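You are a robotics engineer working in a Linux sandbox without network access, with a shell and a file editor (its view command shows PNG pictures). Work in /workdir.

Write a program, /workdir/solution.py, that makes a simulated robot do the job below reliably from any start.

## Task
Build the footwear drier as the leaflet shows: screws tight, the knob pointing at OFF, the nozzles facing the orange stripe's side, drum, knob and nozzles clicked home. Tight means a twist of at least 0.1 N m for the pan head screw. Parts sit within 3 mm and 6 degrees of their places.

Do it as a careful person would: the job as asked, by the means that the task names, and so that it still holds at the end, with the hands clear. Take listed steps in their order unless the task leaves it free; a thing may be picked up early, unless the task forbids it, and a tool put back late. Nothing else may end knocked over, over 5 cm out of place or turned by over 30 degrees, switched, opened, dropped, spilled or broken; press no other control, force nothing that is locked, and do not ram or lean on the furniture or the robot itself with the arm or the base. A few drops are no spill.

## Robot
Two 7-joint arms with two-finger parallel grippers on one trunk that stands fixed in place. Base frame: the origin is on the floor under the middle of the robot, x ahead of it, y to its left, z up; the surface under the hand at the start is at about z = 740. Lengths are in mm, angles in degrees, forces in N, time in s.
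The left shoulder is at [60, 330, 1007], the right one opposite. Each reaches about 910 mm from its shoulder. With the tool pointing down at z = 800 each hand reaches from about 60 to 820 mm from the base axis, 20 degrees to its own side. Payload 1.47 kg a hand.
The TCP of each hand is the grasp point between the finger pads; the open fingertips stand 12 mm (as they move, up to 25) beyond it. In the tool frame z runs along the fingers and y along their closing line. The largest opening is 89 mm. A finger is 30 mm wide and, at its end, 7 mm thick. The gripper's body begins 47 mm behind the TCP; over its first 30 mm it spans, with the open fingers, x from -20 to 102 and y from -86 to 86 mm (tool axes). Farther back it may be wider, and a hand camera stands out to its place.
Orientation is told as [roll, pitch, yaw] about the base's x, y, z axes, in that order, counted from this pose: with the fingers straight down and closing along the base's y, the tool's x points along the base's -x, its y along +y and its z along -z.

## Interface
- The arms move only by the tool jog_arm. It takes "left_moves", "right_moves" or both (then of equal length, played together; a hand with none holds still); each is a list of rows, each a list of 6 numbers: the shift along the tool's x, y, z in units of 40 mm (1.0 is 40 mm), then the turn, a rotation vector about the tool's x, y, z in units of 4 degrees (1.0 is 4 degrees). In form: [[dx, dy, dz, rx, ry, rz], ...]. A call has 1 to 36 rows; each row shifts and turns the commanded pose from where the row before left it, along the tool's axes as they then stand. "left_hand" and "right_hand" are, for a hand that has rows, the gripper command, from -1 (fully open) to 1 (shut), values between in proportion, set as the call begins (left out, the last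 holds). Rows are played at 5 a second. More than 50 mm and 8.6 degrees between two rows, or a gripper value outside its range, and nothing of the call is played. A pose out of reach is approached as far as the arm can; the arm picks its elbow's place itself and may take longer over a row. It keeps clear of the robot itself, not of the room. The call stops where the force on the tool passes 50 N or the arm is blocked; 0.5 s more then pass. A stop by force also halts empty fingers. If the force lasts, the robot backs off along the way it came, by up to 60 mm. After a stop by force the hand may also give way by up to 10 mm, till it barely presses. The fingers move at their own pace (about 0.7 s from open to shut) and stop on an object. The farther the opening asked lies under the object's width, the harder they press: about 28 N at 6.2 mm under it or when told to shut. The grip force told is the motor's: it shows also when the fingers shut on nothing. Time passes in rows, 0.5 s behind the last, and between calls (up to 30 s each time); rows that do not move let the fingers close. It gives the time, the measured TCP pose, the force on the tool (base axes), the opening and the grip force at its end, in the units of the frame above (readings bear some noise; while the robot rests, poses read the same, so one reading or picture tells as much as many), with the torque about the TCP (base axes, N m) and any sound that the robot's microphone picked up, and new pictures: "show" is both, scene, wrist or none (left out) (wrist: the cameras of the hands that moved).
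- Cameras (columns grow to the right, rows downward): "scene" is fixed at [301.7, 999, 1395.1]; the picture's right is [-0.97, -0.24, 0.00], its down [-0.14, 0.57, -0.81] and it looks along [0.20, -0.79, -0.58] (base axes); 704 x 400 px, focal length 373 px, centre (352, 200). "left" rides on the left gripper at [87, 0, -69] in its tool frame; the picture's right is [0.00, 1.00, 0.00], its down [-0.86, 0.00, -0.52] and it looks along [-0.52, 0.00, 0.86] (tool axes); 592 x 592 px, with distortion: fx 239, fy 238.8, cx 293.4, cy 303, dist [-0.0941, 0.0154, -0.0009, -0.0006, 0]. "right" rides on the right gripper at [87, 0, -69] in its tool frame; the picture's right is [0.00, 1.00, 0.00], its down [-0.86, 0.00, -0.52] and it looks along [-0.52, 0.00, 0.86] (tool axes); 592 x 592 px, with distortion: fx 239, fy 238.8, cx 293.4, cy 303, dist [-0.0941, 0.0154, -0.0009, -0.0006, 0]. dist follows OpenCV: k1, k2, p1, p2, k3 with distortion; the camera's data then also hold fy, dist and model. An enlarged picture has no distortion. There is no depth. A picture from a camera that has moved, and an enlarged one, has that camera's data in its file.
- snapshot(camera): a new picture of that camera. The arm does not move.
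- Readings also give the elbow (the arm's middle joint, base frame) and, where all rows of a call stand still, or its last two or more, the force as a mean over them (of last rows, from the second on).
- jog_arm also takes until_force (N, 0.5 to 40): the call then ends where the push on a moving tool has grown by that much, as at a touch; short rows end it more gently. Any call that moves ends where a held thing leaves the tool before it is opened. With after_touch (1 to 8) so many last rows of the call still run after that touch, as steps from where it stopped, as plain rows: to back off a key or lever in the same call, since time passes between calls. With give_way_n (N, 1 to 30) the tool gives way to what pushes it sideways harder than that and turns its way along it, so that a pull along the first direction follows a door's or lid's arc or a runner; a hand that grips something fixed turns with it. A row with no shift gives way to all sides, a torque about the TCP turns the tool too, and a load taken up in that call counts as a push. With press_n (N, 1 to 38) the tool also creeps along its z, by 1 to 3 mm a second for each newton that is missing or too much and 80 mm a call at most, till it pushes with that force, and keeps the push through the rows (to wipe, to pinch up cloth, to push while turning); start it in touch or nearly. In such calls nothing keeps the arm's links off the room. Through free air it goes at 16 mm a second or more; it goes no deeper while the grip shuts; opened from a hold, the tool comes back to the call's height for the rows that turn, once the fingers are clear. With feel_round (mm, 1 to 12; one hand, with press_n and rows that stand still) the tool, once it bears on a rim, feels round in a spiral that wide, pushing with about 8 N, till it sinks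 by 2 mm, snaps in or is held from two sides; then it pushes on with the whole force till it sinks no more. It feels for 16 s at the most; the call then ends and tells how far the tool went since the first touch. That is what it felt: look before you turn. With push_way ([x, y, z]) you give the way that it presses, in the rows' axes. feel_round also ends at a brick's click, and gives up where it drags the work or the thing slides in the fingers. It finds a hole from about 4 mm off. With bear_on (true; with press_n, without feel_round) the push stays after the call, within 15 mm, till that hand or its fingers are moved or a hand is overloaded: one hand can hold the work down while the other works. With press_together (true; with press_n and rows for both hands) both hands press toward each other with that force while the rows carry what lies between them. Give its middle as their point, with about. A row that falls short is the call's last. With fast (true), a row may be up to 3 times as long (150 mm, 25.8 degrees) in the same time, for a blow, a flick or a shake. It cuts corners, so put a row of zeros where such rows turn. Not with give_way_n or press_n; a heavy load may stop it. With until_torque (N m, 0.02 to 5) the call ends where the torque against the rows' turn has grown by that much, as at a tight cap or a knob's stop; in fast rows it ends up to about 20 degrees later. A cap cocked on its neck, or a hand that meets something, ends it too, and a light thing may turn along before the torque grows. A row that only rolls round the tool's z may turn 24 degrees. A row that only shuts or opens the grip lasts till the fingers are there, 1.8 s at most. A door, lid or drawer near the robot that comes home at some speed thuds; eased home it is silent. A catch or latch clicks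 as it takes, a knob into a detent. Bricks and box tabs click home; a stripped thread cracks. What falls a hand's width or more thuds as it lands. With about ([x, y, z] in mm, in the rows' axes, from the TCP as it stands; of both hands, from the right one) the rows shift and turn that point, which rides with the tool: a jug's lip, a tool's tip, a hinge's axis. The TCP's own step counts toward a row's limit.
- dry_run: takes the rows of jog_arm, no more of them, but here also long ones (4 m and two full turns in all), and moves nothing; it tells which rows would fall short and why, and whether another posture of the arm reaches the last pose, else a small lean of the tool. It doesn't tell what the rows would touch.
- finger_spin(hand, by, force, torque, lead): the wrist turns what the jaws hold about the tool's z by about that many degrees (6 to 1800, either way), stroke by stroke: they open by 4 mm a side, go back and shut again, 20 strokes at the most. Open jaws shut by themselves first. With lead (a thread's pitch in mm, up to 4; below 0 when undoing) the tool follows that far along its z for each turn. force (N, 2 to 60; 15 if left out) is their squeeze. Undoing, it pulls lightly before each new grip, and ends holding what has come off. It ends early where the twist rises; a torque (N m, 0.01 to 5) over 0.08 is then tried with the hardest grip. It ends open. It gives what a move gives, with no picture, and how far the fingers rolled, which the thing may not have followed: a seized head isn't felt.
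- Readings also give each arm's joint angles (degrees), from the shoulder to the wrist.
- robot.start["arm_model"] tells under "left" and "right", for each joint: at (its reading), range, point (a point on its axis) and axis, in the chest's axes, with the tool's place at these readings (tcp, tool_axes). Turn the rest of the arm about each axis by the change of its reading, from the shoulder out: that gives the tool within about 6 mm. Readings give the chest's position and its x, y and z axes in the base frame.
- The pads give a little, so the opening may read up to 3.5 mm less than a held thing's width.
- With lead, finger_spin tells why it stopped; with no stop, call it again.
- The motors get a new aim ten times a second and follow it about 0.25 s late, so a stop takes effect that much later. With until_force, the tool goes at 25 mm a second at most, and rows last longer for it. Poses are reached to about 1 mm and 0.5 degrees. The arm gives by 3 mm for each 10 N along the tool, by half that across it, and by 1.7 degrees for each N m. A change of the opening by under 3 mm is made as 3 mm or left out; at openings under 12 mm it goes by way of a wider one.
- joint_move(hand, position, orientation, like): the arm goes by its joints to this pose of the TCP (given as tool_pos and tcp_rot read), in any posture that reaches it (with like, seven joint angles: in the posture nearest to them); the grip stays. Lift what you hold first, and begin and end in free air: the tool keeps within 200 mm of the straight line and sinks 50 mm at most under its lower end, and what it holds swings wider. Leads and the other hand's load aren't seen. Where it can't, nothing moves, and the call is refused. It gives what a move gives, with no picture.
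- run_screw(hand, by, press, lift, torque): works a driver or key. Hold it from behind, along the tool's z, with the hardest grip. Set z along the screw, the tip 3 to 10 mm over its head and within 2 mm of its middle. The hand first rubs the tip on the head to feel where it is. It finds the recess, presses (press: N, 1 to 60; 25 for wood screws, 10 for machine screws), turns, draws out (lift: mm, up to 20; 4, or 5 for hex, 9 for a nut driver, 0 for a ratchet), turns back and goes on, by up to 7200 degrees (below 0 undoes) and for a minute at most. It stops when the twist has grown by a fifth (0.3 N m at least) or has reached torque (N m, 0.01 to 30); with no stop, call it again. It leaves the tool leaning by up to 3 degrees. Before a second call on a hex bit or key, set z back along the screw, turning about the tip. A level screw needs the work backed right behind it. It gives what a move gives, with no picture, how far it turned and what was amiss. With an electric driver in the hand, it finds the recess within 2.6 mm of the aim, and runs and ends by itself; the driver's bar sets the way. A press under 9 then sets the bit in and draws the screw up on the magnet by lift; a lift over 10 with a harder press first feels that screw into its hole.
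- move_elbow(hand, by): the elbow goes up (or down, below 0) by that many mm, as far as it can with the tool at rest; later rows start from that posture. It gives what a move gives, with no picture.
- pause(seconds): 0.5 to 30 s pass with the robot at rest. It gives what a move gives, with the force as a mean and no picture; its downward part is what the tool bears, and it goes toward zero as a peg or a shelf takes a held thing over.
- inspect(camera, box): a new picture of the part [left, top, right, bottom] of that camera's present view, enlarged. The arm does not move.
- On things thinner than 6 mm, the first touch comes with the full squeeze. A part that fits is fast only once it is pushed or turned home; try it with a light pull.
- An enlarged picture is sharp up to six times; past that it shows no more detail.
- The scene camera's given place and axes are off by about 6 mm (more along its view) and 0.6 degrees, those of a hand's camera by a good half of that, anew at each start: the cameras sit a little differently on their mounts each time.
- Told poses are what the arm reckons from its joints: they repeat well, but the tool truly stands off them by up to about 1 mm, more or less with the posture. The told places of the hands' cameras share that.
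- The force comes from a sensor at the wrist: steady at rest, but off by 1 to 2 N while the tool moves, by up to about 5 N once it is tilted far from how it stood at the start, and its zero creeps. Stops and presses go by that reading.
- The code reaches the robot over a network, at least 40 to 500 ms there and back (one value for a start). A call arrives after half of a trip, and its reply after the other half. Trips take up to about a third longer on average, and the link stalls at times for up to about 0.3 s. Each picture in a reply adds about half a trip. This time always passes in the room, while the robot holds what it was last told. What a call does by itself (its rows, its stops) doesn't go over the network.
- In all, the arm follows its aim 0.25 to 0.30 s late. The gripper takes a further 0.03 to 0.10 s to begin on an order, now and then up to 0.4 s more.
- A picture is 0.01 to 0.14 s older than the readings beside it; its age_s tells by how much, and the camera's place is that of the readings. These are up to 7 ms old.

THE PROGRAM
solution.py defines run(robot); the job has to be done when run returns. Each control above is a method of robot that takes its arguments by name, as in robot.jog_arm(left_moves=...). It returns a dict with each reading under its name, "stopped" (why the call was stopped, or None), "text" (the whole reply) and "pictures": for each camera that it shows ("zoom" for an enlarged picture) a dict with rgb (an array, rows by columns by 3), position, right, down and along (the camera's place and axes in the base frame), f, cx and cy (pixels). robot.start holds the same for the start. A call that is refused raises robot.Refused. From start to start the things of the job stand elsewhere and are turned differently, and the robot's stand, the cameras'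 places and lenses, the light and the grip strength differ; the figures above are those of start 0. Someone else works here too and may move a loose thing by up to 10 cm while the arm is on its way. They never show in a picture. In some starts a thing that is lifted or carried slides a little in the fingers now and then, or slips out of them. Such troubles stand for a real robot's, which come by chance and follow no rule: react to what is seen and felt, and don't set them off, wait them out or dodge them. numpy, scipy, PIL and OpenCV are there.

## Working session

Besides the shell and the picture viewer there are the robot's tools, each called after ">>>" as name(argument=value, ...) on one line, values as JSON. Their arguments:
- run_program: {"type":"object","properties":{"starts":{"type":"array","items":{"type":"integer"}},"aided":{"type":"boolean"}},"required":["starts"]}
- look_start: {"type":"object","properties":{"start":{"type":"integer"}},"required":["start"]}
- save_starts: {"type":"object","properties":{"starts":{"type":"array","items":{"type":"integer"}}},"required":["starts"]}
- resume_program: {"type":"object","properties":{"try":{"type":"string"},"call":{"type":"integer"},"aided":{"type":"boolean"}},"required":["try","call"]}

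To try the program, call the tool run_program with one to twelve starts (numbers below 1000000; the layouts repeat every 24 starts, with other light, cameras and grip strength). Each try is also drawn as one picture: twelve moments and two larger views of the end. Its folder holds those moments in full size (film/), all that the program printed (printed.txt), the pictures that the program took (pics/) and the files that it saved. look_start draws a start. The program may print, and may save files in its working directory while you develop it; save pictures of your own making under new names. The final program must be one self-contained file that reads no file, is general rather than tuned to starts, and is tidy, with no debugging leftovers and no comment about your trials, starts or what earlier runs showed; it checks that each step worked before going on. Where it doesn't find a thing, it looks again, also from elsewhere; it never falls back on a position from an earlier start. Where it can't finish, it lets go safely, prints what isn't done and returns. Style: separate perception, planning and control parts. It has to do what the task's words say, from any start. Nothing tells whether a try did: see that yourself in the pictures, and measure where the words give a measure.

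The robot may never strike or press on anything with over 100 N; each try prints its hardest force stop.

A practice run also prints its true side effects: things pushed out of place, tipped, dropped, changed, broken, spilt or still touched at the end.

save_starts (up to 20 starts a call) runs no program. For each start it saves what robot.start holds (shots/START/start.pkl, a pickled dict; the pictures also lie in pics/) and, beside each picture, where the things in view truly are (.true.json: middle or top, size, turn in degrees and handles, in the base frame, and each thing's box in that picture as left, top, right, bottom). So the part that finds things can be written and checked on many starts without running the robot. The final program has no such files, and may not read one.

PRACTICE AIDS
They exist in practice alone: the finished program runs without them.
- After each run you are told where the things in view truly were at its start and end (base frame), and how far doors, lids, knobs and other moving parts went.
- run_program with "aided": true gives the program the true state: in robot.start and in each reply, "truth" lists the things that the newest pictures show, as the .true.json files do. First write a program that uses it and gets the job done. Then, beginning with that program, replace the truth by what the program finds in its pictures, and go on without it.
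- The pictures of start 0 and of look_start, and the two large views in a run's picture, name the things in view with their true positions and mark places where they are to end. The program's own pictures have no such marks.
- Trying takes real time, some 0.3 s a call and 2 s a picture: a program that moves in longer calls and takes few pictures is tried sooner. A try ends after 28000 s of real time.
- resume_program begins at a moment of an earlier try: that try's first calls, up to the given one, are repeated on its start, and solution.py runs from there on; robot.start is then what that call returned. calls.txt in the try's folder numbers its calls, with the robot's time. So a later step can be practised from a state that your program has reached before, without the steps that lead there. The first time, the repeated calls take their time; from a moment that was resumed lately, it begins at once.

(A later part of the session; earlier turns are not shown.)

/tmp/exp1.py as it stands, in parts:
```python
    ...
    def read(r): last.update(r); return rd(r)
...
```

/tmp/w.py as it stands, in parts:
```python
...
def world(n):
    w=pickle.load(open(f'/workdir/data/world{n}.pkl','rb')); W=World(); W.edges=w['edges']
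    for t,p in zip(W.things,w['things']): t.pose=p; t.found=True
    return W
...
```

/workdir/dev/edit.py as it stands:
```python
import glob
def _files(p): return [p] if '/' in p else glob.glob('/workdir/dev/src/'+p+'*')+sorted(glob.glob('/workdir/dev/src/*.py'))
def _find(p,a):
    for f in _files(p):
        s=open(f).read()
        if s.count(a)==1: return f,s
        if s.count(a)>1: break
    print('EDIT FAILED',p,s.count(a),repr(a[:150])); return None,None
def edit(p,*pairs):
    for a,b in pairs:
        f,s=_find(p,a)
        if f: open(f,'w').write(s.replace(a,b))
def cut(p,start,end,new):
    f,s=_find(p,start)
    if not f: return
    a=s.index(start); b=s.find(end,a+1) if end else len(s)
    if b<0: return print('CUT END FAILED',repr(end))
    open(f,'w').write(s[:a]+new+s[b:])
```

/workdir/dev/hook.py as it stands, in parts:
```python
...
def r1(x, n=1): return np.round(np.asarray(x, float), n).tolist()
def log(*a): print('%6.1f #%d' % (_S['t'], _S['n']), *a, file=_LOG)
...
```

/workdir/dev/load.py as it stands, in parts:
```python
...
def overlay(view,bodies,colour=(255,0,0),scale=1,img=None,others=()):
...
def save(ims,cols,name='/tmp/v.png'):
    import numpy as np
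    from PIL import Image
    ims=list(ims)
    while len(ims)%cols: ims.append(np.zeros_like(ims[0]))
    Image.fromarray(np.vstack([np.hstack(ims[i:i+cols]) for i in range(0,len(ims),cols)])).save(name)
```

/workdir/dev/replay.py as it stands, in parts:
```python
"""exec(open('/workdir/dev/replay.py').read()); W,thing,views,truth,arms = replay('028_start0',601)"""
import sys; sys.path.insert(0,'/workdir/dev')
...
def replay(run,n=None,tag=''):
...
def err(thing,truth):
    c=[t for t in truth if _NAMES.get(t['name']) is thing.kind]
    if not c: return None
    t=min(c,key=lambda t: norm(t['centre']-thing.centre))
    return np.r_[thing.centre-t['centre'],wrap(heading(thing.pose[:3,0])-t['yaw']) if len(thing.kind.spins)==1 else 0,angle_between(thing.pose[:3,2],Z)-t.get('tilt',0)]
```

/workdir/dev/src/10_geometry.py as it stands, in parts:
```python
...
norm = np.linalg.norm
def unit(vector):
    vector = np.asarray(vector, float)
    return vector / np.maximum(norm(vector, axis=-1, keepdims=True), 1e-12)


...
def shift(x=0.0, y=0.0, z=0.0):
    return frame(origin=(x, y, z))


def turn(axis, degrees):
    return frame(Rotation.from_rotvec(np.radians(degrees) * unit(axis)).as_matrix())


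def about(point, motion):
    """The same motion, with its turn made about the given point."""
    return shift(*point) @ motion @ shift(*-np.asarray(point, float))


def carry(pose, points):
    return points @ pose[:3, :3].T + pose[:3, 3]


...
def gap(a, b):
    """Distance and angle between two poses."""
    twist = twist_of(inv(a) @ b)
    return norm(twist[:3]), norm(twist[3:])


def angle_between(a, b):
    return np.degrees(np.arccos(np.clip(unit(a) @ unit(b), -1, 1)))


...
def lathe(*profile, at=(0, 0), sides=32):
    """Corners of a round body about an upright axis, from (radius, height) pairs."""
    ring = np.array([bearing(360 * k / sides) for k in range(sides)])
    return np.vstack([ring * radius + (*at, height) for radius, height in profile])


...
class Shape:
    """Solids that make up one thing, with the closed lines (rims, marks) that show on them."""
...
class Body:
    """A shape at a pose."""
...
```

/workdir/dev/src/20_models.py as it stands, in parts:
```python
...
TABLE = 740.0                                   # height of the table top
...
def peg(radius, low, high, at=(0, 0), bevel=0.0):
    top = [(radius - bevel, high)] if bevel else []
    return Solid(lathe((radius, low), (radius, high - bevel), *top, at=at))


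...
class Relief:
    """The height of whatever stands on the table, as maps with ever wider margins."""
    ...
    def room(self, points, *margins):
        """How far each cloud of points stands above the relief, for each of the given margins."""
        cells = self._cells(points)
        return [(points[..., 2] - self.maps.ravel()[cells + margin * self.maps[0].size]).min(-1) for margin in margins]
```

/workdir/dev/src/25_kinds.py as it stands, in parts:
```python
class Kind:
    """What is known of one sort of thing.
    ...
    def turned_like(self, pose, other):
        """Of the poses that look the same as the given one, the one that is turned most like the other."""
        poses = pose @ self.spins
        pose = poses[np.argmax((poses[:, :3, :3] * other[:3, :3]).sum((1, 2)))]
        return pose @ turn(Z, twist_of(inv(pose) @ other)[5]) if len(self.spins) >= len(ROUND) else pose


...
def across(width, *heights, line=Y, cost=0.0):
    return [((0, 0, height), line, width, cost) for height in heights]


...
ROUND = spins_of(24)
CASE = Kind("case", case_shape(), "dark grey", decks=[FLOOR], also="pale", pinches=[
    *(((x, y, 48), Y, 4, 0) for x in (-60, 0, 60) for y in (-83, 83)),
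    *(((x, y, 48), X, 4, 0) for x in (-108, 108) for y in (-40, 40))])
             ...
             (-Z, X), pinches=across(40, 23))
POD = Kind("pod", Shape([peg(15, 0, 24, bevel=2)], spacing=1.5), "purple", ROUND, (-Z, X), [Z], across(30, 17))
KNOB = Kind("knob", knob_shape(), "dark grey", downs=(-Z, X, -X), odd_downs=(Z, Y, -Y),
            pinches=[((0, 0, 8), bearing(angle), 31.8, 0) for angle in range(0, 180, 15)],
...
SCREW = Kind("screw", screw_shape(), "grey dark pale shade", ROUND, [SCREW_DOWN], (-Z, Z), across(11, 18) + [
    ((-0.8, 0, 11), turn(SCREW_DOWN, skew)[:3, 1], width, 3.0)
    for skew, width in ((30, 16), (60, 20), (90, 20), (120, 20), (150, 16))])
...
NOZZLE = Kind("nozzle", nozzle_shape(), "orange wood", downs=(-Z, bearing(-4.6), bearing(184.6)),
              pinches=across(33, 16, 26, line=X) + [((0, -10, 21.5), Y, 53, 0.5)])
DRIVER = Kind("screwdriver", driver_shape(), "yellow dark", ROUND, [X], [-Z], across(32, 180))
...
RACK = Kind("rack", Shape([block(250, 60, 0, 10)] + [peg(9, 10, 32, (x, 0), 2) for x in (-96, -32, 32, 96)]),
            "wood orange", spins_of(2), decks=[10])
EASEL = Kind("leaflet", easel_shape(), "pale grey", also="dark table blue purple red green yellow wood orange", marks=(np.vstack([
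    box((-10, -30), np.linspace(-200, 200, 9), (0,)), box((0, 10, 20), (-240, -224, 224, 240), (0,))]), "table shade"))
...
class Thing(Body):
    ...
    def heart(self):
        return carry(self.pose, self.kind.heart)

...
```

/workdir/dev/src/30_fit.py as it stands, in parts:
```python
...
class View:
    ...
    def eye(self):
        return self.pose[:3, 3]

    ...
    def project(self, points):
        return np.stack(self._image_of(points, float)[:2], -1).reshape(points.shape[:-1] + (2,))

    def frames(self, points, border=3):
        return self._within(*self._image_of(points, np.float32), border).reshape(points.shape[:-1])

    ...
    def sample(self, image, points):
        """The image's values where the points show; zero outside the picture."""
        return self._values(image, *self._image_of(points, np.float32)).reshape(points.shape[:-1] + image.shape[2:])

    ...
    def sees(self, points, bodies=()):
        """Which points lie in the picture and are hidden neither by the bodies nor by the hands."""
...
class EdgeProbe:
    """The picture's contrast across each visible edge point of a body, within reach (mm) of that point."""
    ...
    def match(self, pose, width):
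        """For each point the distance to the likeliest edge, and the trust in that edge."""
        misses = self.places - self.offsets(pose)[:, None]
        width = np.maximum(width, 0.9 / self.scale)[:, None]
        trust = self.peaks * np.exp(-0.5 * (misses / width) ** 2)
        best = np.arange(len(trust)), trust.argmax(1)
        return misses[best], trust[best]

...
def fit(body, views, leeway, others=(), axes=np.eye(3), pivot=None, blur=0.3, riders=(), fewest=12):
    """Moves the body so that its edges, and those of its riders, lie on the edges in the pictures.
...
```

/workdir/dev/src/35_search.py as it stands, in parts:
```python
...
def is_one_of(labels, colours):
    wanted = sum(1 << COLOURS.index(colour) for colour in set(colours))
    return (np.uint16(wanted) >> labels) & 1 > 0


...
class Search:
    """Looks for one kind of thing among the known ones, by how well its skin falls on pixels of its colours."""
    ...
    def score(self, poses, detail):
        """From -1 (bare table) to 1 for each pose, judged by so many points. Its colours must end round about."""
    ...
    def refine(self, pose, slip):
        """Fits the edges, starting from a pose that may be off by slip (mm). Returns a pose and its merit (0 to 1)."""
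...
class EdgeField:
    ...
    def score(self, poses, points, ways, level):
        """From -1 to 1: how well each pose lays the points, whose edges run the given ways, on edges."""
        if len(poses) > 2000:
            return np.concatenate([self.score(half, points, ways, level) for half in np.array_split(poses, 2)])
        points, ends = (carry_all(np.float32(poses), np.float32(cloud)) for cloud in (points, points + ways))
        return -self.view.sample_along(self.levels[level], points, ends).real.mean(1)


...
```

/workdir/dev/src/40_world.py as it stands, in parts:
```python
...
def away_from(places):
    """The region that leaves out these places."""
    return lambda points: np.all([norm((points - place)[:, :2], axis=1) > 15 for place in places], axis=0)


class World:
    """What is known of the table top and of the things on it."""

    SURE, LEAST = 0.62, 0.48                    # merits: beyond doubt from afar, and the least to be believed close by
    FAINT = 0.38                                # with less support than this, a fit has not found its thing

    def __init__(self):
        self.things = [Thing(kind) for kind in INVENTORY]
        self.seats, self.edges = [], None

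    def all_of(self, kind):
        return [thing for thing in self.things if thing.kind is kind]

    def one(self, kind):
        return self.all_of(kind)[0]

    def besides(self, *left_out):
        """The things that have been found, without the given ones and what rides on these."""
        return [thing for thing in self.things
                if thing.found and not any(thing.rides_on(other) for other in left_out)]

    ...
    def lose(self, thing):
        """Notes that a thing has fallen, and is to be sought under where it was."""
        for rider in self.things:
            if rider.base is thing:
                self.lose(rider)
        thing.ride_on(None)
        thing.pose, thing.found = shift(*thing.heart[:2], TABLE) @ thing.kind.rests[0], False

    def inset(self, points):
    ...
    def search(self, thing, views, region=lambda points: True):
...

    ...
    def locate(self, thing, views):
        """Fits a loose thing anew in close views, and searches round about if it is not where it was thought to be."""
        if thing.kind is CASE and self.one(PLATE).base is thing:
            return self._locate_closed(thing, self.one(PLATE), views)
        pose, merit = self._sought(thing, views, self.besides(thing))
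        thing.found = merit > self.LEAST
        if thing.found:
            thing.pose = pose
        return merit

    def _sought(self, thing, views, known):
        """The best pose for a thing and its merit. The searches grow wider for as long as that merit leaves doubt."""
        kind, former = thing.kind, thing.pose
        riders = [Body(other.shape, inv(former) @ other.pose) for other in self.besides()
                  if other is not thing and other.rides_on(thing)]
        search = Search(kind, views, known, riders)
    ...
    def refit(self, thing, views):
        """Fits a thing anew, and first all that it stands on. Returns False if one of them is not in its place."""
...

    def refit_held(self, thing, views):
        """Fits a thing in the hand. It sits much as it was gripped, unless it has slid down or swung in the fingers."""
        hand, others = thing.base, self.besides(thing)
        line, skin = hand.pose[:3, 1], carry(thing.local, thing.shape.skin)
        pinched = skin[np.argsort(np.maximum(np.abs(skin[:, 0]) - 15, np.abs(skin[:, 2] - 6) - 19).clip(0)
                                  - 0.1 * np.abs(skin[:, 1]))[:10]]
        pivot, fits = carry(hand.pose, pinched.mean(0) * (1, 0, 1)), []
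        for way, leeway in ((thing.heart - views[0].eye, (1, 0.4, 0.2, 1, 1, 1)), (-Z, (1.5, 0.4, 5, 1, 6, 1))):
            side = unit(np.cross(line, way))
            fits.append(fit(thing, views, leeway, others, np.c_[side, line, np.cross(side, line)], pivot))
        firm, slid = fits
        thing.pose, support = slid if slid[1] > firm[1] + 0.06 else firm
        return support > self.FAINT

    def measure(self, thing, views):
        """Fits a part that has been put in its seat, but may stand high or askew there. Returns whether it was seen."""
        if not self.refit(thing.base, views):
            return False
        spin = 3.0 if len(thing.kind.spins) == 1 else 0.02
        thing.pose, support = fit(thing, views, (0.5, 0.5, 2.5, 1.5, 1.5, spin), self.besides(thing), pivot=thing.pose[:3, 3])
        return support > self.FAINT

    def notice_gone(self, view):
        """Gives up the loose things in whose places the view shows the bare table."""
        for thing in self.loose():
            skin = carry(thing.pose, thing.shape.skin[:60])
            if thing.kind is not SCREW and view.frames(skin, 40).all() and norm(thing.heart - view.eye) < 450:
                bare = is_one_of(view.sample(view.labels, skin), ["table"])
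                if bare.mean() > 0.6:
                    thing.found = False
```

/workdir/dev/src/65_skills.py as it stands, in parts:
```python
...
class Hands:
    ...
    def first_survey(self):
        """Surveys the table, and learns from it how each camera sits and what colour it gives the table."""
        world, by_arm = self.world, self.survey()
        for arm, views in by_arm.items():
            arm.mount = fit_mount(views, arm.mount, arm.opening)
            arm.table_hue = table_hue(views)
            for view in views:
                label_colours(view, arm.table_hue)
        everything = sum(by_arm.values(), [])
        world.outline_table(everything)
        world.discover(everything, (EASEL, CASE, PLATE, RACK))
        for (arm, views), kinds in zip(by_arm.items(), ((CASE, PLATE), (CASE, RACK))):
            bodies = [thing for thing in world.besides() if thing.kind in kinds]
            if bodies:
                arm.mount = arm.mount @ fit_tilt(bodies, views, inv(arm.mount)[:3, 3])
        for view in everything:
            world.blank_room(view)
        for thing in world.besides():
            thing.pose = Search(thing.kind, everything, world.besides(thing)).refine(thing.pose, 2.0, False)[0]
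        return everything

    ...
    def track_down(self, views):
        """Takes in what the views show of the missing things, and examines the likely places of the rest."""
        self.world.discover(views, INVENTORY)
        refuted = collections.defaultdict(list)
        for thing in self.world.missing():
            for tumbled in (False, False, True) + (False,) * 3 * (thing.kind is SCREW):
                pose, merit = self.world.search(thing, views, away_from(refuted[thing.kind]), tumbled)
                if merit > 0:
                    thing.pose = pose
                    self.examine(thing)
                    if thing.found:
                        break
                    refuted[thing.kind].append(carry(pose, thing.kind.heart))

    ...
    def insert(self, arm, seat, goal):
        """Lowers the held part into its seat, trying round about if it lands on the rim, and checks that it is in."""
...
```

View /tmp/v.png

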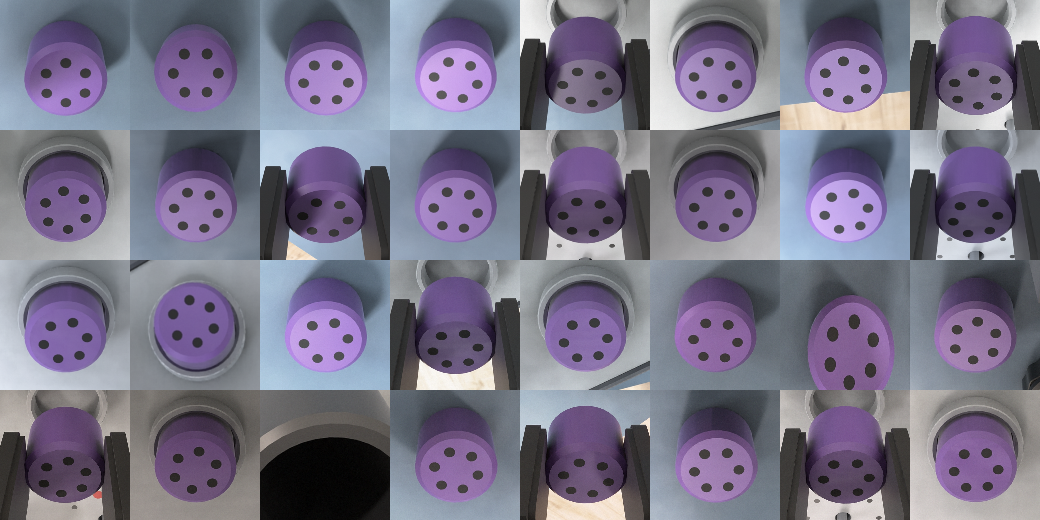

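```bash
cd /workdir; cat > /tmp/e3.py <<'EOF'
import sys; sys.path.insert(0,'/workdir/dev')
from edit import *
edit('40',('''class World:
''','''def dots_on_top(pod, views, others):
    """The scent pod's pose, turned end for end if a close view shows its ring of six dots at the other end."""
    verdicts = []
    for view, (height, side) in itertools.product(views, ((POD.height, 1), (0, -1))):
        rings = carry(pod.pose, lathe(*((radius, height) for radius in (7.5, 8.3, 9)), sides=48))
        sharpness = view.focal[0] / norm(view.eye - pod.heart) * side * unit(view.eye - rings[0]) @ pod.pose[:3, 2]
        if sharpness > 1.2 and view.sees(rings, others).mean() > 0.9:
            light = np.log(view.sample(view.rgb, rings).mean(1) + 8).reshape(3, -1)
            dotted = np.abs(np.fft.rfft(light)[:, 6]).max() / 48
            verdicts.append((sharpness, side * ((dotted > 0.12) * 1 - (dotted < 0.06))))
    return pod.pose @ about(POD.shape.centre, turn(X, 180 * (max(verdicts, default=(0, 0))[1] < 0)))


class World:
'''),
('''    FAINT = 0.38                                # with less support than this, a fit has not found its thing
''','''    FAINT = 0.38                                # with less support than this, a base is no longer in its place
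'''),
('''        thing.pose, thing.found = shift(*thing.heart[:2], TABLE) @ thing.kind.rests[0], False
''','''        thing.found = False
        thing.pose = shift(z=-Relief(self.besides(thing)).room(thing.skin()[None], Relief.CLOSE)[0][0]) @ thing.pose
'''),
('''        if thing.found:
            thing.pose = pose
        return merit
''','''        if thing.found:
            self._settle(thing, pose, views)
        return merit

    def _settle(self, thing, pose, views):
        thing.pose = pose
        if thing.kind is POD:
            thing.pose = dots_on_top(thing, views, self.besides(thing))
'''))
cut('40','    def refit_held(','    def notice_gone','''    def refit_held(self, thing, views):
        """Fits a thing in the hand, where it may have slid down or swung. Returns whether it was seen."""
        hand, others = thing.base, self.besides(thing)
        line, skin = hand.pose[:3, 1], carry(thing.local, thing.shape.skin)
        pinched = skin[np.argsort(np.maximum(np.abs(skin[:, 0]) - 15, np.abs(skin[:, 2] - 6) - 19).clip(0)
                                  - 0.1 * np.abs(skin[:, 1]))[:10]]
        pivot = carry(hand.pose, pinched.mean(0) * (1, 0, 1))

        def fitted(motion, way, leeway):
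            side = unit(np.cross(line, way))
            body = Body(thing.shape, motion @ thing.pose)
            return fit(body, views, leeway, others, np.c_[side, line, np.cross(side, line)], pivot)

        pose, support = fitted(np.eye(4), thing.heart - views[0].eye, (1, 0.4, 0.2, 1, 1, 1))
        step = min(10, np.degrees(8 / thing.shape.radius))
        swings = [shift(z=-slide) @ about(pivot, turn(line, angle)) for slide in (0, 10) for angle in np.arange(-70, 71, step)]
        for enough, motions, leeway in ((1, [np.eye(4)], (1.5, 0.4, 5, 1, 6, 1)), (0.58, swings, (2.5, 0.4, 4, 1, step / 2, 1))):
            if support < enough:
                other, better = max((fitted(motion, -Z, leeway) for motion in motions), key=lambda result: result[1])
                if better > support + 0.06:
                    pose, support = other, better
        if support > self.LEAST:
            self._settle(thing, pose, views)
        return support > self.LEAST

    def measure(self, thing, views):
        """Fits a part that has been put in its seat, but may stand high or askew there. Returns whether it was seen."""
        if not self.refit(thing.base, views):
            return False
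        spin = 3.0 if len(thing.kind.spins) == 1 else 0.02
        pose, support = fit(thing, views, (0.5, 0.5, 2.5, 1.5, 1.5, spin), self.besides(thing), pivot=thing.pose[:3, 3])
        if support > self.LEAST:
            self._settle(thing, pose, views)
        return support > self.LEAST

''')
cut('40','    def notice_gone',None,'''    def notice_gone(self, view):
        """Gives up the movable things in whose places the view shows the bare table."""
        for thing in self.besides(self.one(CASE), self.one(EASEL), self.one(RACK)):
            skin = carry(thing.pose, thing.shape.skin[:60])
            in_sight = view.frames(skin, 40).all() and norm(thing.heart - view.eye) < 450
            if in_sight and thing.base is None and thing.kind is not SCREW:
                thing.found = is_one_of(view.sample(view.labels, skin), ["table"]).mean() < 0.6
''')
edit('65',('''            for tumbled in (False, False, True) + (False,) * 3 * (thing.kind is SCREW):
                pose, merit = self.world.search(thing, views, away_from(refuted[thing.kind]), tumbled)
''','''            for _ in range(6 if thing.kind is SCREW else 2):
                pose, merit = self.world.search(thing, views, away_from(refuted[thing.kind]))
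'''),
("refine(thing.pose, 2.0, False)[0]","refine(thing.pose, 2.0)[0]"))
edit('25',('''POD = Kind("pod", Shape([peg(15, 0, 24, bevel=2)], spacing=1.5), "purple", ROUND, (-Z, X), [Z], across(30, 17))''',
'''POD = Kind("pod", Shape([peg(15, 0, 24, bevel=2)], spacing=1.5), "purple", ROUND, (-Z, X), [Z],
           across(30, 17) + across(30, 7, cost=0.5))'''),
('''              pinches=across(33, 16, 26, line=X) + [((0, -10, 21.5), Y, 53, 0.5)])''',
'''              odd_downs=((0, 0.05, 1), Y, (0, -0.73, -0.68), (0, -0.98, 0.19)),
              pinches=across(33, 16, 26, line=X) + [((0, -10, 21.5), Y, 53, 0.5), ((0, 0, 7), Y, 33, 1.5),
                                                    ((0, -24, 32.7), X, 26.5, 1.5), ((0, 0, 23), Z, 46, 2.0)])'''))
EOF
python3 /tmp/e3.py; cat > /tmp/loc.py <<'EOF'
exec(open('/workdir/dev/replay.py').read())
ims=[]
for a in sys.argv[1:]:
    run,n=a.split(':'); run=run if '_' in run else '031_start'+run
    W,t,views,truth,arms=replay(run,int(n),'locate'); t0=time.process_time()
    m=W.locate(t,views); e=err(t,truth)
    print(a,t.kind.name,len(views),'merit %.2f'%m,'at',r1(t.heart,0),'tilt %.0f'%angle_between(t.pose[:3,2],Z),'err',None if e is None else r1(e),'%.0fs'%(time.process_time()-t0),flush=True)
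    v=[v for v in views if v.labels is not None][-1]
    im=overlay(v,[t],scale=2,others=W.besides(t)); c=np.clip((v.project(t.heart[None])[0]*2).astype(int),170,2*592-170)
    im=im[c[1]-170:c[1]+170,c[0]-170:c[0]+170].copy(); cv2.putText(im,'%s %.2f'%(a,m),(4,16),0,.55,(255,255,0),1); ims.append(im)
save(ims,4)
EOF
for r in 1 2 6 7 11; do echo == $r; grep -h ' locate ' runs/031_start$r/log.txt | awk '{m=0; for(i=4;i<=7;i++) if($i ~ /^-?0\.[0-9][0-9]$/){m=$i;break}; if(m<0.62) print}' | cut -c1-150 | awk 'NR<=7 || NR%9==0' | head -14; done
```

```text
== 1
 133.0 #57   locate short pipe 0.53 at [707.0, 55.0, 753.0] d[-2.4, 0.7, 0.0, -3.3, -0.0, 0.0] ERR[-1.1, -15.6, -30.0] tilt 90/46 
 141.2 #63   locate short pipe 0.50 at [707.0, 59.0, 753.0] d[0.4, 3.2, 0.0, 0.9, -0.0, 0.0] ERR[-0.7, -12.4, -30.0] tilt 90/46 
 791.8 #402   locate screw 0.59 at [497.0, 556.0, 757.0] d[3.9, 6.9, 0.4, -3.9, -0.0, 0.0] ERR[1.9, -0.9, 0.4] tilt 79/79 
 798.5 #407   locate screw 0.61 at [496.0, 557.0, 757.0] d[-0.8, 1.3, 0.0, 10.1, -0.0, -0.0] ERR[1.1, 0.4, 0.4] tilt 79/79 
1657.5 #680   locate long pipe 0.57 at [705.0, -198.0, 830.0] d[-1.4, -10.4, 0.0, -0.0, 0.0, 0.0] ERR[-0.4, -0.8, 0.5] tilt 0/0 
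1662.9 #685   locate long pipe 0.51 at [705.0, -198.0, 831.0] d[-0.0, -0.1, 0.1, -0.0, -0.0, 0.0] ERR[-0.4, -0.9, 0.5] tilt 0/0 
1785.4 #741   locate short pipe 0.55 at [706.0, 60.0, 753.0] d[-1.3, 1.7, 0.0, -3.1, 0.0, -0.0] ERR[-1.9, -2.7, -28.0] tilt 90/51 
1958.0 #837   locate nozzle 0.31 at [623.0, 148.0, 911.0] d[0.0, 0.0, 0.0, 0.0, 0.0, 0.0]  
2397.9 #1053   locate nozzle 0.59 at [468.0, 160.0, 764.0] d[1.8, 4.0, -0.1, -0.0, -0.0, 78.1]  
2524.1 #1123   locate nozzle 0.55 at [469.0, 160.0, 764.0] d[-0.7, 3.3, 0.0, 0.0, -0.0, 59.7]  
2953.7 #1323   locate nozzle 0.55 at [531.0, 137.0, 764.0] d[1.1, -1.6, 0.1, 0.0, -0.0, -4.0]  
== 2
 131.6 #59   locate screwdriver 0.56 at [483.0, 644.0, 897.0] d[-0.3, -1.9, -0.2, -0.0, 0.0, 0.0]  
 141.5 #65   locate screwdriver 0.51 at [484.0, 644.0, 897.0] d[0.3, 0.3, 0.1, -0.0, -0.0, -0.0]  
 598.2 #304   locate timer 0.57 at [554.0, 551.0, 759.0] d[-0.7, -1.6, -0.0, 0.0, 0.0, 0.1] ERR[-0.8, -1.3, 0.3] tilt 0/0 
 840.7 #442   locate screw 0.60 at [661.0, 648.0, 745.0] d[0.9, 0.0, -0.0, 6.8, -0.1, -0.0] ERR[0.9, -2.4, 0.4] tilt 79/79 
 886.5 #467   locate screw 0.52 at [467.0, 867.0, 745.0] d[-0.8, -0.8, 0.0, -1.5, -0.0, 0.0] ERR[-1.3, -0.5, 0.5] tilt 79/79 
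 953.2 #502   locate screw 0.61 at [571.0, 722.0, 744.0] d[-0.2, -0.4, -0.0, 2.9, -0.0, -0.0] ERR[-1.4, 0.6, -0.3] tilt 79/79 
1997.9 #814   locate long pipe 0.60 at [669.0, -68.0, 830.0] d[-0.4, 0.5, 0.1, 0.0, -0.0, 0.0] ERR[-0.6, 0.3, 0.3] tilt 0/0 
2152.7 #899   locate long pipe 0.13 at [529.0, 392.0, 877.0] d[0.0, 0.0, 0.0, -0.0, -0.0, -0.0] ERR[-39.2, 38.3, 50.4] tilt 0/78 
2455.6 #1062   locate long pipe 0.39 at [1005.0, 186.0, 831.0] d[0.0, 0.0, 0.0, 0.0, -0.0, -0.0] ERR[438.9, -71.8, -47.1] tilt 133/0 
2758.0 #1235   locate long pipe 0.31 at [1005.0, 184.0, 820.0] d[0.0, 0.0, 0.0, 0.0, -0.0, -0.0] ERR[438.9, -73.6, -58.1] tilt 0/0 
3061.1 #1404   locate long pipe 0.29 at [1004.0, 183.0, 837.0] d[0.0, 0.0, 0.0, 0.0, 0.0, -0.0] ERR[438.5, -75.3, -40.7] tilt 133/0 
3447.0 #1607   locate long pipe 0.02 at [555.0, 297.0, 878.0] d[0.0, 0.0, 0.0, 0.0, 0.0, 0.0] ERR[-11.3, 38.8, -0.2] tilt 0/0 
3839.0 #1830   locate long pipe 0.26 at [635.0, 235.0, 754.0] d[0.0, 0.0, 0.0, 0.0, -0.0, -0.0] ERR[68.6, -22.6, -124.5] tilt 89/0 
4060.9 #1956   locate long pipe 0.24 at [518.0, 398.0, 828.0] d[0.0, 0.0, 0.0, 0.0, 0.0, 0.0] ERR[-49.6, 44.3, 0.8] tilt 0/78 
== 6
 391.9 #219   locate motor 0.35 at [523.0, 189.0, 751.0] d[0.0, 0.0, 0.0, 0.0, 0.0, 0.0] ERR[-0.4, -0.0, -7.5] tilt 0/0 
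 399.7 #224   locate motor 0.24 at [523.0, 189.0, 751.0] d[0.0, 0.0, 0.0, 0.0, 0.0, 0.0] ERR[-0.4, -0.0, -7.5] tilt 0/0 
 484.8 #276   locate motor 0.41 at [932.0, 32.0, 758.0] d[0.0, 0.0, 0.0, -0.0, -0.0, 0.0] ERR[409.4, -152.5, -4.8] tilt 90/0 
 489.2 #281   locate motor 0.41 at [932.0, 32.0, 758.0] d[0.0, 0.0, 0.0, -0.0, -0.0, 0.0] ERR[409.4, -152.5, -4.8] tilt 90/0 
 495.2 #286   locate motor 0.35 at [963.0, 28.0, 758.0] d[0.0, 0.0, 0.0, 0.0, 0.0, 0.0] ERR[437.8, -164.0, -5.5] tilt 89/0 
 517.2 #296   locate motor 0.35 at [963.0, 28.0, 758.0] d[0.0, 0.0, 0.0, 0.0, 0.0, 0.0] ERR[437.8, -164.0, -5.5] tilt 89/0 
 528.5 #302   locate motor 0.36 at [949.0, 471.0, 850.0] d[0.0, 0.0, 0.0, -0.0, -0.0, 0.0] ERR[426.2, 277.5, 88.8] tilt 72/0 
 637.8 #370   locate motor 0.31 at [968.0, 31.0, 758.0] d[0.0, 0.0, 0.0, -0.0, -0.0, -0.0] ERR[440.5, -159.5, -5.1] tilt 90/0 
 827.9 #481   locate motor 0.52 at [956.0, 449.0, 868.0] d[1.1, -15.2, 59.6, 20.2, -19.1, 0.0] ERR[432.7, 256.2, 105.2] tilt 86/0 
1018.6 #590   locate motor 0.34 at [946.0, 470.0, 846.0] d[0.0, 0.0, 0.0, 0.0, 0.0, -0.0] ERR[425.3, 276.9, 83.4] tilt 79/0 
1185.8 #692   locate motor 0.42 at [574.0, 11.0, 758.0] d[0.0, 0.0, 0.0, 0.0, -0.0, 0.0] ERR[52.7, -182.1, -4.9] tilt 90/0 
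1366.5 #796   locate motor 0.40 at [941.0, 32.0, 758.0] d[0.0, 0.0, 0.0, 0.0, -0.0, 0.0] ERR[420.4, -154.2, -5.2] tilt 89/0 
1572.2 #908   locate motor 0.29 at [918.0, 35.0, 763.0] d[0.0, 0.0, 0.0, -0.0, 0.0, -0.0] ERR[395.0, -150.4, 2.7] tilt 52/0 
1823.3 #1061   locate motor 0.35 at [962.0, 31.0, 758.0] d[0.0, 0.0, 0.0, 0.0, -0.0, -0.0] ERR[440.6, -161.6, -5.0] tilt 90/0 
== 7
 207.2 #112   locate case 0.60 at [712.0, 277.0, 759.0] d[1.5, -1.8, 0.0, 0.0, -0.0, -0.1] ERR[0.6, -1.9, -0.1] tilt 0/0 yaw+0 
 271.8 #159   locate motor 0.51 at [497.0, 202.0, 758.0] d[-23.6, -34.8, 2.4, -90.0, -2.3, 0.1] ERR[9.4, 0.2, 2.9] tilt 90/0 
 283.3 #166   locate motor 0.52 at [492.0, 205.0, 751.0] d[-4.8, -1.0, -2.4, 90.0, 1.7, 0.2] ERR[4.5, -0.8, 0.5] tilt 0/0 
 293.5 #172   locate motor 0.60 at [491.0, 205.0, 751.0] d[-1.3, -0.5, 0.0, -0.0, 0.0, 0.0] ERR[3.3, -1.3, 0.6] tilt 0/0 
 669.5 #418   locate screw 0.55 at [524.0, 804.0, 745.0] d[0.4, -0.3, -0.0, -2.7, 0.0, -0.0] ERR[-1.2, -0.0, 0.5] tilt 79/79 
 712.3 #443   locate screw 0.57 at [487.0, 693.0, 745.0] d[-0.2, 0.6, -0.0, -0.1, -0.0, 0.0] ERR[-1.3, -0.5, 0.1] tilt 79/79 
1548.6 #770   locate long pipe 0.54 at [760.0, -125.0, 830.0] d[-0.3, 1.6, 0.1, 0.0, -0.0, -0.0] ERR[-0.3, 1.2, -0.4] tilt 0/0 
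2175.5 #1154   locate screwdriver 0.48 at [544.0, 630.0, 896.0] d[-2.5, -3.9, 0.2, 0.0, -0.0, -0.0]  
== 11
 131.4 #56   locate screwdriver 0.45 at [448.0, 602.0, 898.0] d[0.0, 0.0, 0.0, -0.0, -0.0, 0.0]  
 141.6 #62   locate screwdriver 0.47 at [448.0, 602.0, 898.0] d[0.0, 0.0, 0.0, -0.0, -0.0, 0.0]  
 155.4 #68   locate screwdriver 0.20 at [661.0, 108.0, 767.0] d[0.0, 0.0, 0.0, 0.0, -0.0, 0.0]  
 165.6 #73   locate screwdriver 0.21 at [661.0, 108.0, 767.0] d[0.0, 0.0, 0.0, 0.0, -0.0, 0.0]  
 178.7 #79   locate screwdriver 0.01 at [956.0, 398.0, 857.0] d[0.0, 0.0, 0.0, 0.0, 0.0, -0.0]  
 185.3 #84   locate screwdriver 0.00 at [956.0, 398.0, 857.0] d[0.0, 0.0, 0.0, 0.0, 0.0, -0.0]  
 223.5 #99   locate screwdriver 0.00 at [956.0, 398.0, 857.0] d[0.0, 0.0, 0.0, 0.0, 0.0, -0.0]  
 327.2 #156   locate screwdriver 0.45 at [448.0, 602.0, 898.0] d[0.0, 0.0, 0.0, 0.0, 0.0, 0.0]  
1767.9 #855   locate screwdriver 0.41 at [458.0, 604.0, 896.0] d[0.0, 0.0, 0.0, 0.0, -0.0, 0.0]  
2060.5 #1006   locate screwdriver 0.38 at [458.0, 600.0, 904.0] d[0.0, 0.0, 0.0, -0.0, 0.0, 0.0]  
2265.9 #1118   locate screwdriver 0.43 at [458.0, 604.0, 896.0] d[0.0, 0.0, 0.0, -0.0, -0.0, 0.0]  
2448.8 #1215   locate screwdriver 0.29 at [976.0, -45.0, 823.0] d[0.0, 0.0, 0.0, 0.0, 0.0, -0.0]  
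2661.6 #1326   locate screwdriver 0.20 at [970.0, -56.0, 841.0] d[0.0, 0.0, 0.0, 0.0, -0.0, 0.0]  
3170.3 #1576   locate screwdriver 0.33 at [512.0, 258.0, 764.0] d[0.0, 0.0, 0.0, 0.0, -0.0, 0.0]  
```

```bash
cd /workdir; python3 /tmp/loc.py 1:63 1:741 1:1053 1:1123 2:899 2:1956 6:219 6:224 7:159 7:166 11:62 11:855 1:685 7:770 2:467 2:65
```

```text
1:63 short pipe 4 merit 0.69 at [707.0, 71.0, 786.0] tilt 45 err [-1.0, -0.1, 2.6, 0.0, -1.1] 3s
1:741 short pipe 2 merit 0.73 at [708.0, 62.0, 785.0] tilt 49 err [-0.3, -1.5, 4.4, 0.0, -2.2] 2s
1:1053 nozzle 2 merit 0.75 at [473.0, 159.0, 763.0] tilt 177 err None 0s
1:1123 nozzle 2 merit 0.77 at [473.0, 158.0, 763.0] tilt 177 err None 0s
2:899 long pipe 4 merit 0.50 at [567.0, 354.0, 826.0] tilt 78 err [-0.6, -0.1, -1.5, 0.0, 0.3] 3s
2:1956 long pipe 4 merit 0.48 at [518.0, 398.0, 828.0] tilt 0 err [-49.6, 44.3, 0.8, 0.0, -78.0] 3s
6:219 motor 2 merit 0.55 at [522.0, 189.0, 759.0] tilt 0 err [-1.2, -0.1, 0.0, 0.0, 0.0] 3s
6:224 motor 4 merit 0.43 at [523.0, 189.0, 751.0] tilt 0 err [-0.4, -0.0, -7.5, 0.0, 0.0] 4s
7:159 motor 2 merit 0.81 at [484.0, 207.0, 750.0] tilt 148 err [-6.1, 1.5, -8.2, 0.0, 148.3] 2s
7:166 motor 4 merit 0.76 at [488.0, 206.0, 753.0] tilt 1 err [-0.3, 0.0, 2.5, 0.0, 0.7] 3s
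11:62 screwdriver 4 merit 0.47 at [448.0, 602.0, 898.0] tilt 0 err None 3s
11:855 screwdriver 4 merit 0.50 at [451.0, 601.0, 894.0] tilt 12 err None 4s
1:685 long pipe 2 merit 0.53 at [700.0, -202.0, 832.0] tilt 5 err [-5.0, -5.0, 1.8, 0.0, 4.6] 1s
7:770 long pipe 2 merit 0.59 at [760.0, -129.0, 833.0] tilt 3 err [0.3, -2.8, 2.9, 0.0, 3.0] 1s
2:467 screw 2 merit 0.52 at [467.0, 867.0, 745.0] tilt 79 err [-1.3, -0.5, 0.5, 0.0, 0.2] 1s
2:65 screwdriver 4 merit 0.51 at [484.0, 644.0, 897.0] tilt 0 err None 4s
```

View /tmp/v.png

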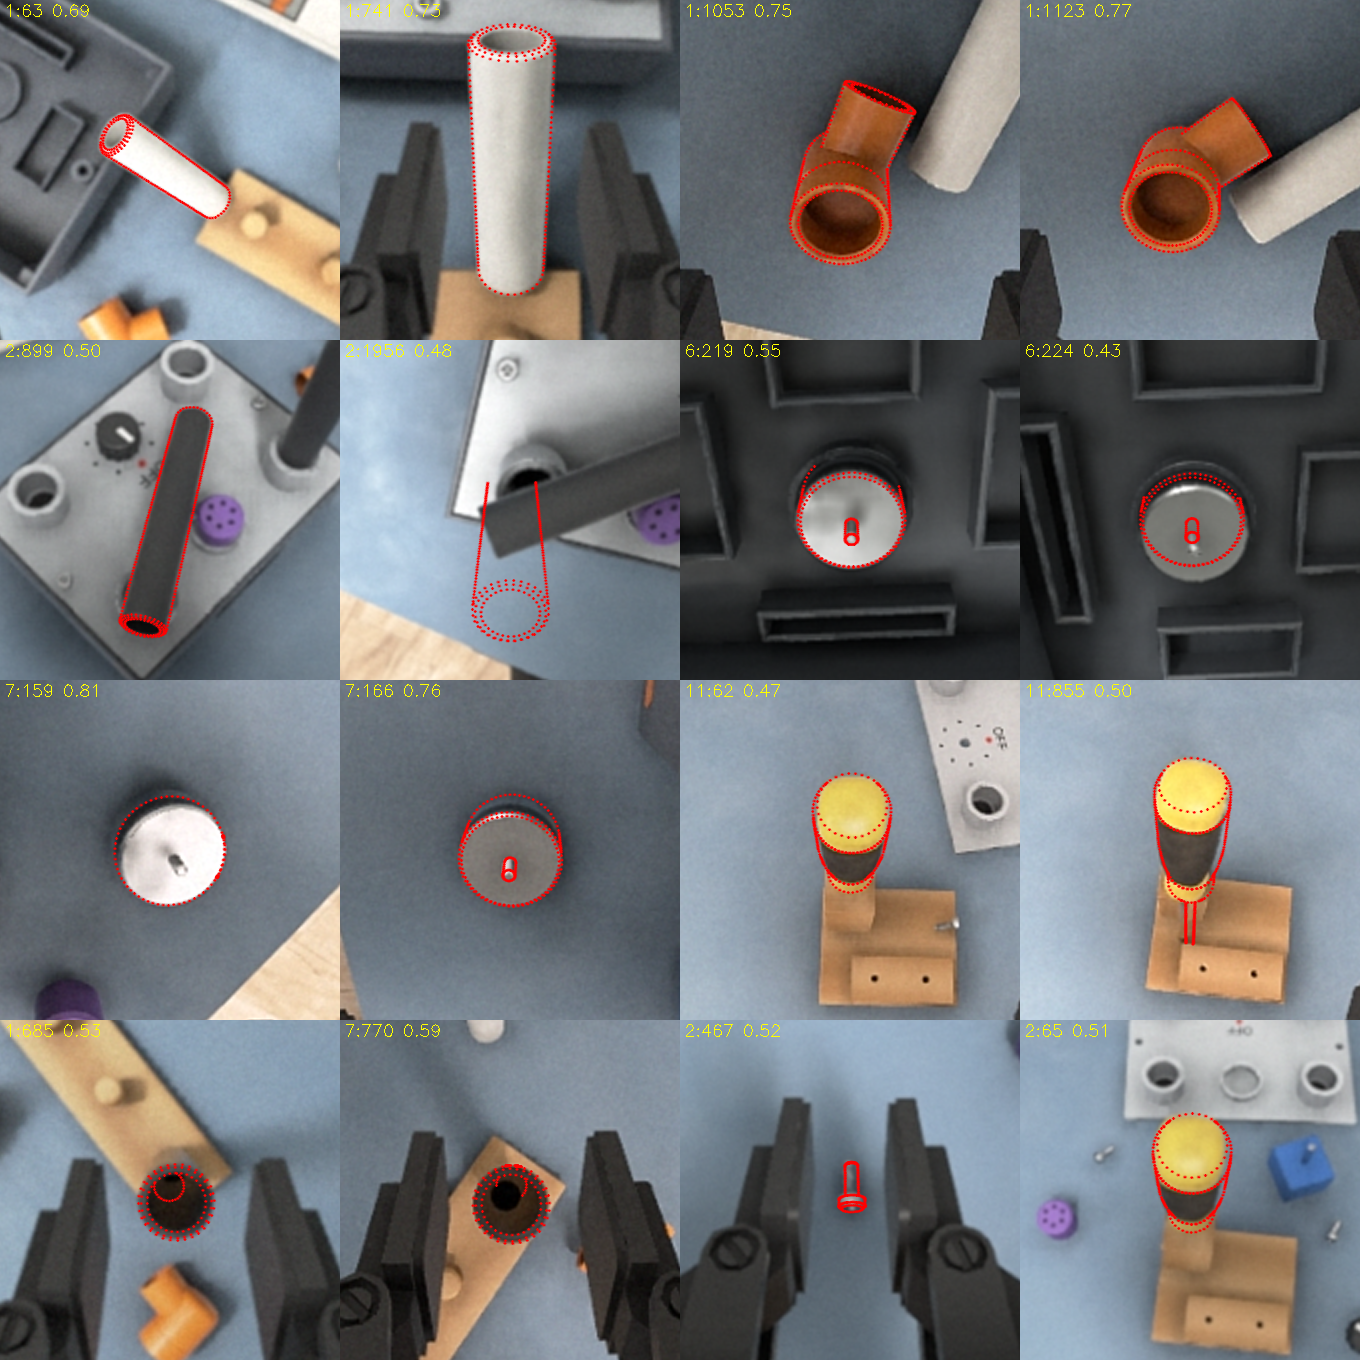

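```bash
cd /workdir; cat > /tmp/parts.py <<'EOF'
exec(open('/workdir/dev/replay.py').read())
f0=Search.refine
def refine(self,pose,slip):
    p,m=f0(self,pose,slip); c=self.score(p[None],200)[0]; R.append((m,c,(m-.35*c)/.65,type(self).__name__[0],p)); return p,m
Search.refine=refine
for a in sys.argv[1:]:
    run,n=a.split(':'); run=run if '_' in run else '031_start'+run
    W,t,views,truth,arms=replay(run,int(n),'locate'); R=[]
    m=W.locate(t,views); print(a,t.kind.name,'%.2f'%m)
    seen=[]
    for m,c,s,k,p in sorted(R,key=lambda r:-r[0]):
        t.pose=p; e=err(t,truth)
        if any(gap(t.kind.turned_like(p,q),q)[0]<2 and gap(t.kind.turned_like(p,q),q)[1]<4 for q in seen): continue
        seen.append(p)
        if len(seen)<=3 or (e is not None and norm(e[:3])<3 and abs(e[4])<5): print('    ',k,'m %.2f c %.2f s %.2f'%(m,c,s),'tilt %.0f'%angle_between(p[:3,2],Z),r1(t.heart,0) if e is None else r1(e[[0,1,2,4]]))
EOF
python3 /tmp/parts.py 2:899 2:1956 6:219 6:224 7:159 7:166 11:62 11:855 1:685 7:770 2:467 2:65
```

```text
2:899 long pipe 0.50
     F m 0.50 c 0.15 s 0.68 tilt 78 [-0.6, -0.1, -1.5, 0.3]
     F m 0.45 c 0.11 s 0.63 tilt 81 [4.8, -1.1, -33.2, 3.1]
     F m 0.32 c 0.09 s 0.44 tilt 75 [0.7, 4.3, 22.9, -2.7]
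2:1956 long pipe 0.48
     F m 0.48 c 0.17 s 0.64 tilt 78 [-0.8, -0.2, -1.1, 0.2]
     F m 0.38 c 0.15 s 0.50 tilt 82 [0.9, 0.4, -25.3, 4.5]
     F m 0.33 c 0.13 s 0.43 tilt 98 [-10.8, 9.2, 5.3, 19.7]
6:219 motor 0.55
     S m 0.55 c 0.20 s 0.73 tilt 0 [-1.2, -0.1, 0.0, 0.0]
     F m 0.51 c 0.24 s 0.65 tilt 34 [-24.2, -113.1, 57.8, 34.5]
     F m 0.47 c 0.59 s 0.41 tilt 101 [115.4, -77.9, -8.1, 101.2]
6:224 motor 0.43
     S m 0.43 c 0.20 s 0.56 tilt 0 [-1.1, -0.1, 0.1, 0.0]
     F m 0.42 c 0.20 s 0.54 tilt 15 [0.2, 0.0, 1.9, 15.4]
     F m 0.41 c 0.39 s 0.43 tilt 79 [-17.0, 89.4, 35.6, 79.0]
7:159 motor 0.81
     F m 0.81 c 0.83 s 0.80 tilt 148 [-6.1, 1.5, -8.2, 148.3]
     F m 0.71 c 0.82 s 0.65 tilt 16 [-1.8, 1.1, -0.8, 15.7]
     F m 0.67 c 0.79 s 0.60 tilt 173 [4.7, -2.5, -0.9, 173.3]
7:166 motor 0.76
     F m 0.76 c 0.90 s 0.69 tilt 1 [-0.3, 0.0, 2.5, 0.7]
     F m 0.65 c 0.89 s 0.52 tilt 21 [-0.1, -0.1, 2.0, 21.3]
     F m 0.63 c 0.88 s 0.50 tilt 133 [-0.3, -0.9, -0.3, 132.7]
11:62 screwdriver 0.47
     S m 0.48 c 0.31 s 0.57 tilt 0 [448.0, 601.0, 897.0]
     S m 0.45 c 0.37 s 0.50 tilt 0 [452.0, 602.0, 885.0]
     F m 0.39 c 0.30 s 0.44 tilt 11 [453.0, 599.0, 906.0]
11:855 screwdriver 0.50
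     F m 0.50 c 0.45 s 0.53 tilt 12 [451.0, 601.0, 894.0]
     S m 0.43 c 0.46 s 0.41 tilt 0 [465.0, 601.0, 885.0]
     S m 0.42 c 0.47 s 0.40 tilt 0 [461.0, 602.0, 896.0]
1:685 long pipe 0.53
     F m 0.53 c 0.38 s 0.61 tilt 5 [-5.0, -5.0, 1.8, 4.6]
     S m 0.51 c 0.20 s 0.67 tilt 0 [-0.4, -0.9, 0.5, 0.0]
     S m 0.41 c 0.25 s 0.49 tilt 0 [-1.8, -3.4, -10.1, 0.0]
7:770 long pipe 0.59
     F m 0.59 c 0.40 s 0.69 tilt 3 [0.3, -2.8, 2.9, 3.0]
     S m 0.55 c 0.27 s 0.70 tilt 0 [-0.4, 1.2, -0.6, 0.0]
     F m 0.32 c 0.11 s 0.43 tilt 36 [-41.7, 124.6, -22.0, 36.0]
2:467 screw 0.52
     F m 0.54 c 0.83 s 0.39 tilt 87 [-0.7, 3.4, -1.8, 7.5]
     S m 0.52 c 0.45 s 0.56 tilt 79 [-1.3, -0.5, 0.5, 0.2]
     F m 0.47 c 0.47 s 0.47 tilt 20 [1.8, 1.6, 8.7, -58.7]
2:65 screwdriver 0.51
     S m 0.53 c 0.45 s 0.57 tilt 0 [484.0, 644.0, 896.0]
     S m 0.43 c 0.48 s 0.41 tilt 0 [488.0, 645.0, 885.0]
     S m 0.42 c 0.45 s 0.41 tilt 0 [486.0, 645.0, 904.0]
```

```bash
cd /workdir; cat > /tmp/drv.py <<'EOF'
exec(open('/workdir/dev/replay.py').read())
ims=[]
for run,n,tag in (('031_start11',62,'locate'),('031_start2',65,'locate')):
    W,t,views,truth,arms=replay(run,n,tag); p,s=fit(t,views,(2,2,.3,.5,.5,.01),W.besides(t)); t.pose=p; print(s)
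    for v in views:
        if v.labels is None:
            im=v.rgb.copy(); pr=EdgeProbe(t,v,W.besides(t),2.0); tr=pr.match(t.pose,.35)[1]
            for (u,w),q in zip(pr.pixels,tr): cv2.circle(im,(int(u),int(w)),2,(int(255*(1-q)),int(255*q),0),-1)
            ims.append(cv2.resize(im,(420,420)))
            z=np.round(pr.points[:,2]); print({int(h):(int((z==h).sum()),round(float(tr[z==h].mean()),2)) for h in np.unique(z) if (z==h).sum()>7})
save(ims,2)
EOF
python3 /tmp/drv.py
```

```text
0.5615462557598517
{110: (10, 0.51), 140: (12, 0.72), 155: (12, 0.43), 188: (59, 0.6), 196: (36, 0.47), 201: (32, 0.43)}
{110: (16, 0.47), 126: (18, 0.76), 140: (8, 0.83), 188: (62, 0.44), 196: (20, 0.31), 201: (32, 0.55)}
0.5707361611343633
{110: (16, 0.54), 126: (22, 0.64), 188: (65, 0.52), 196: (14, 0.69), 201: (32, 0.47)}
{110: (15, 0.43), 126: (19, 0.45), 188: (64, 0.52), 196: (18, 0.32), 201: (32, 0.49)}
```

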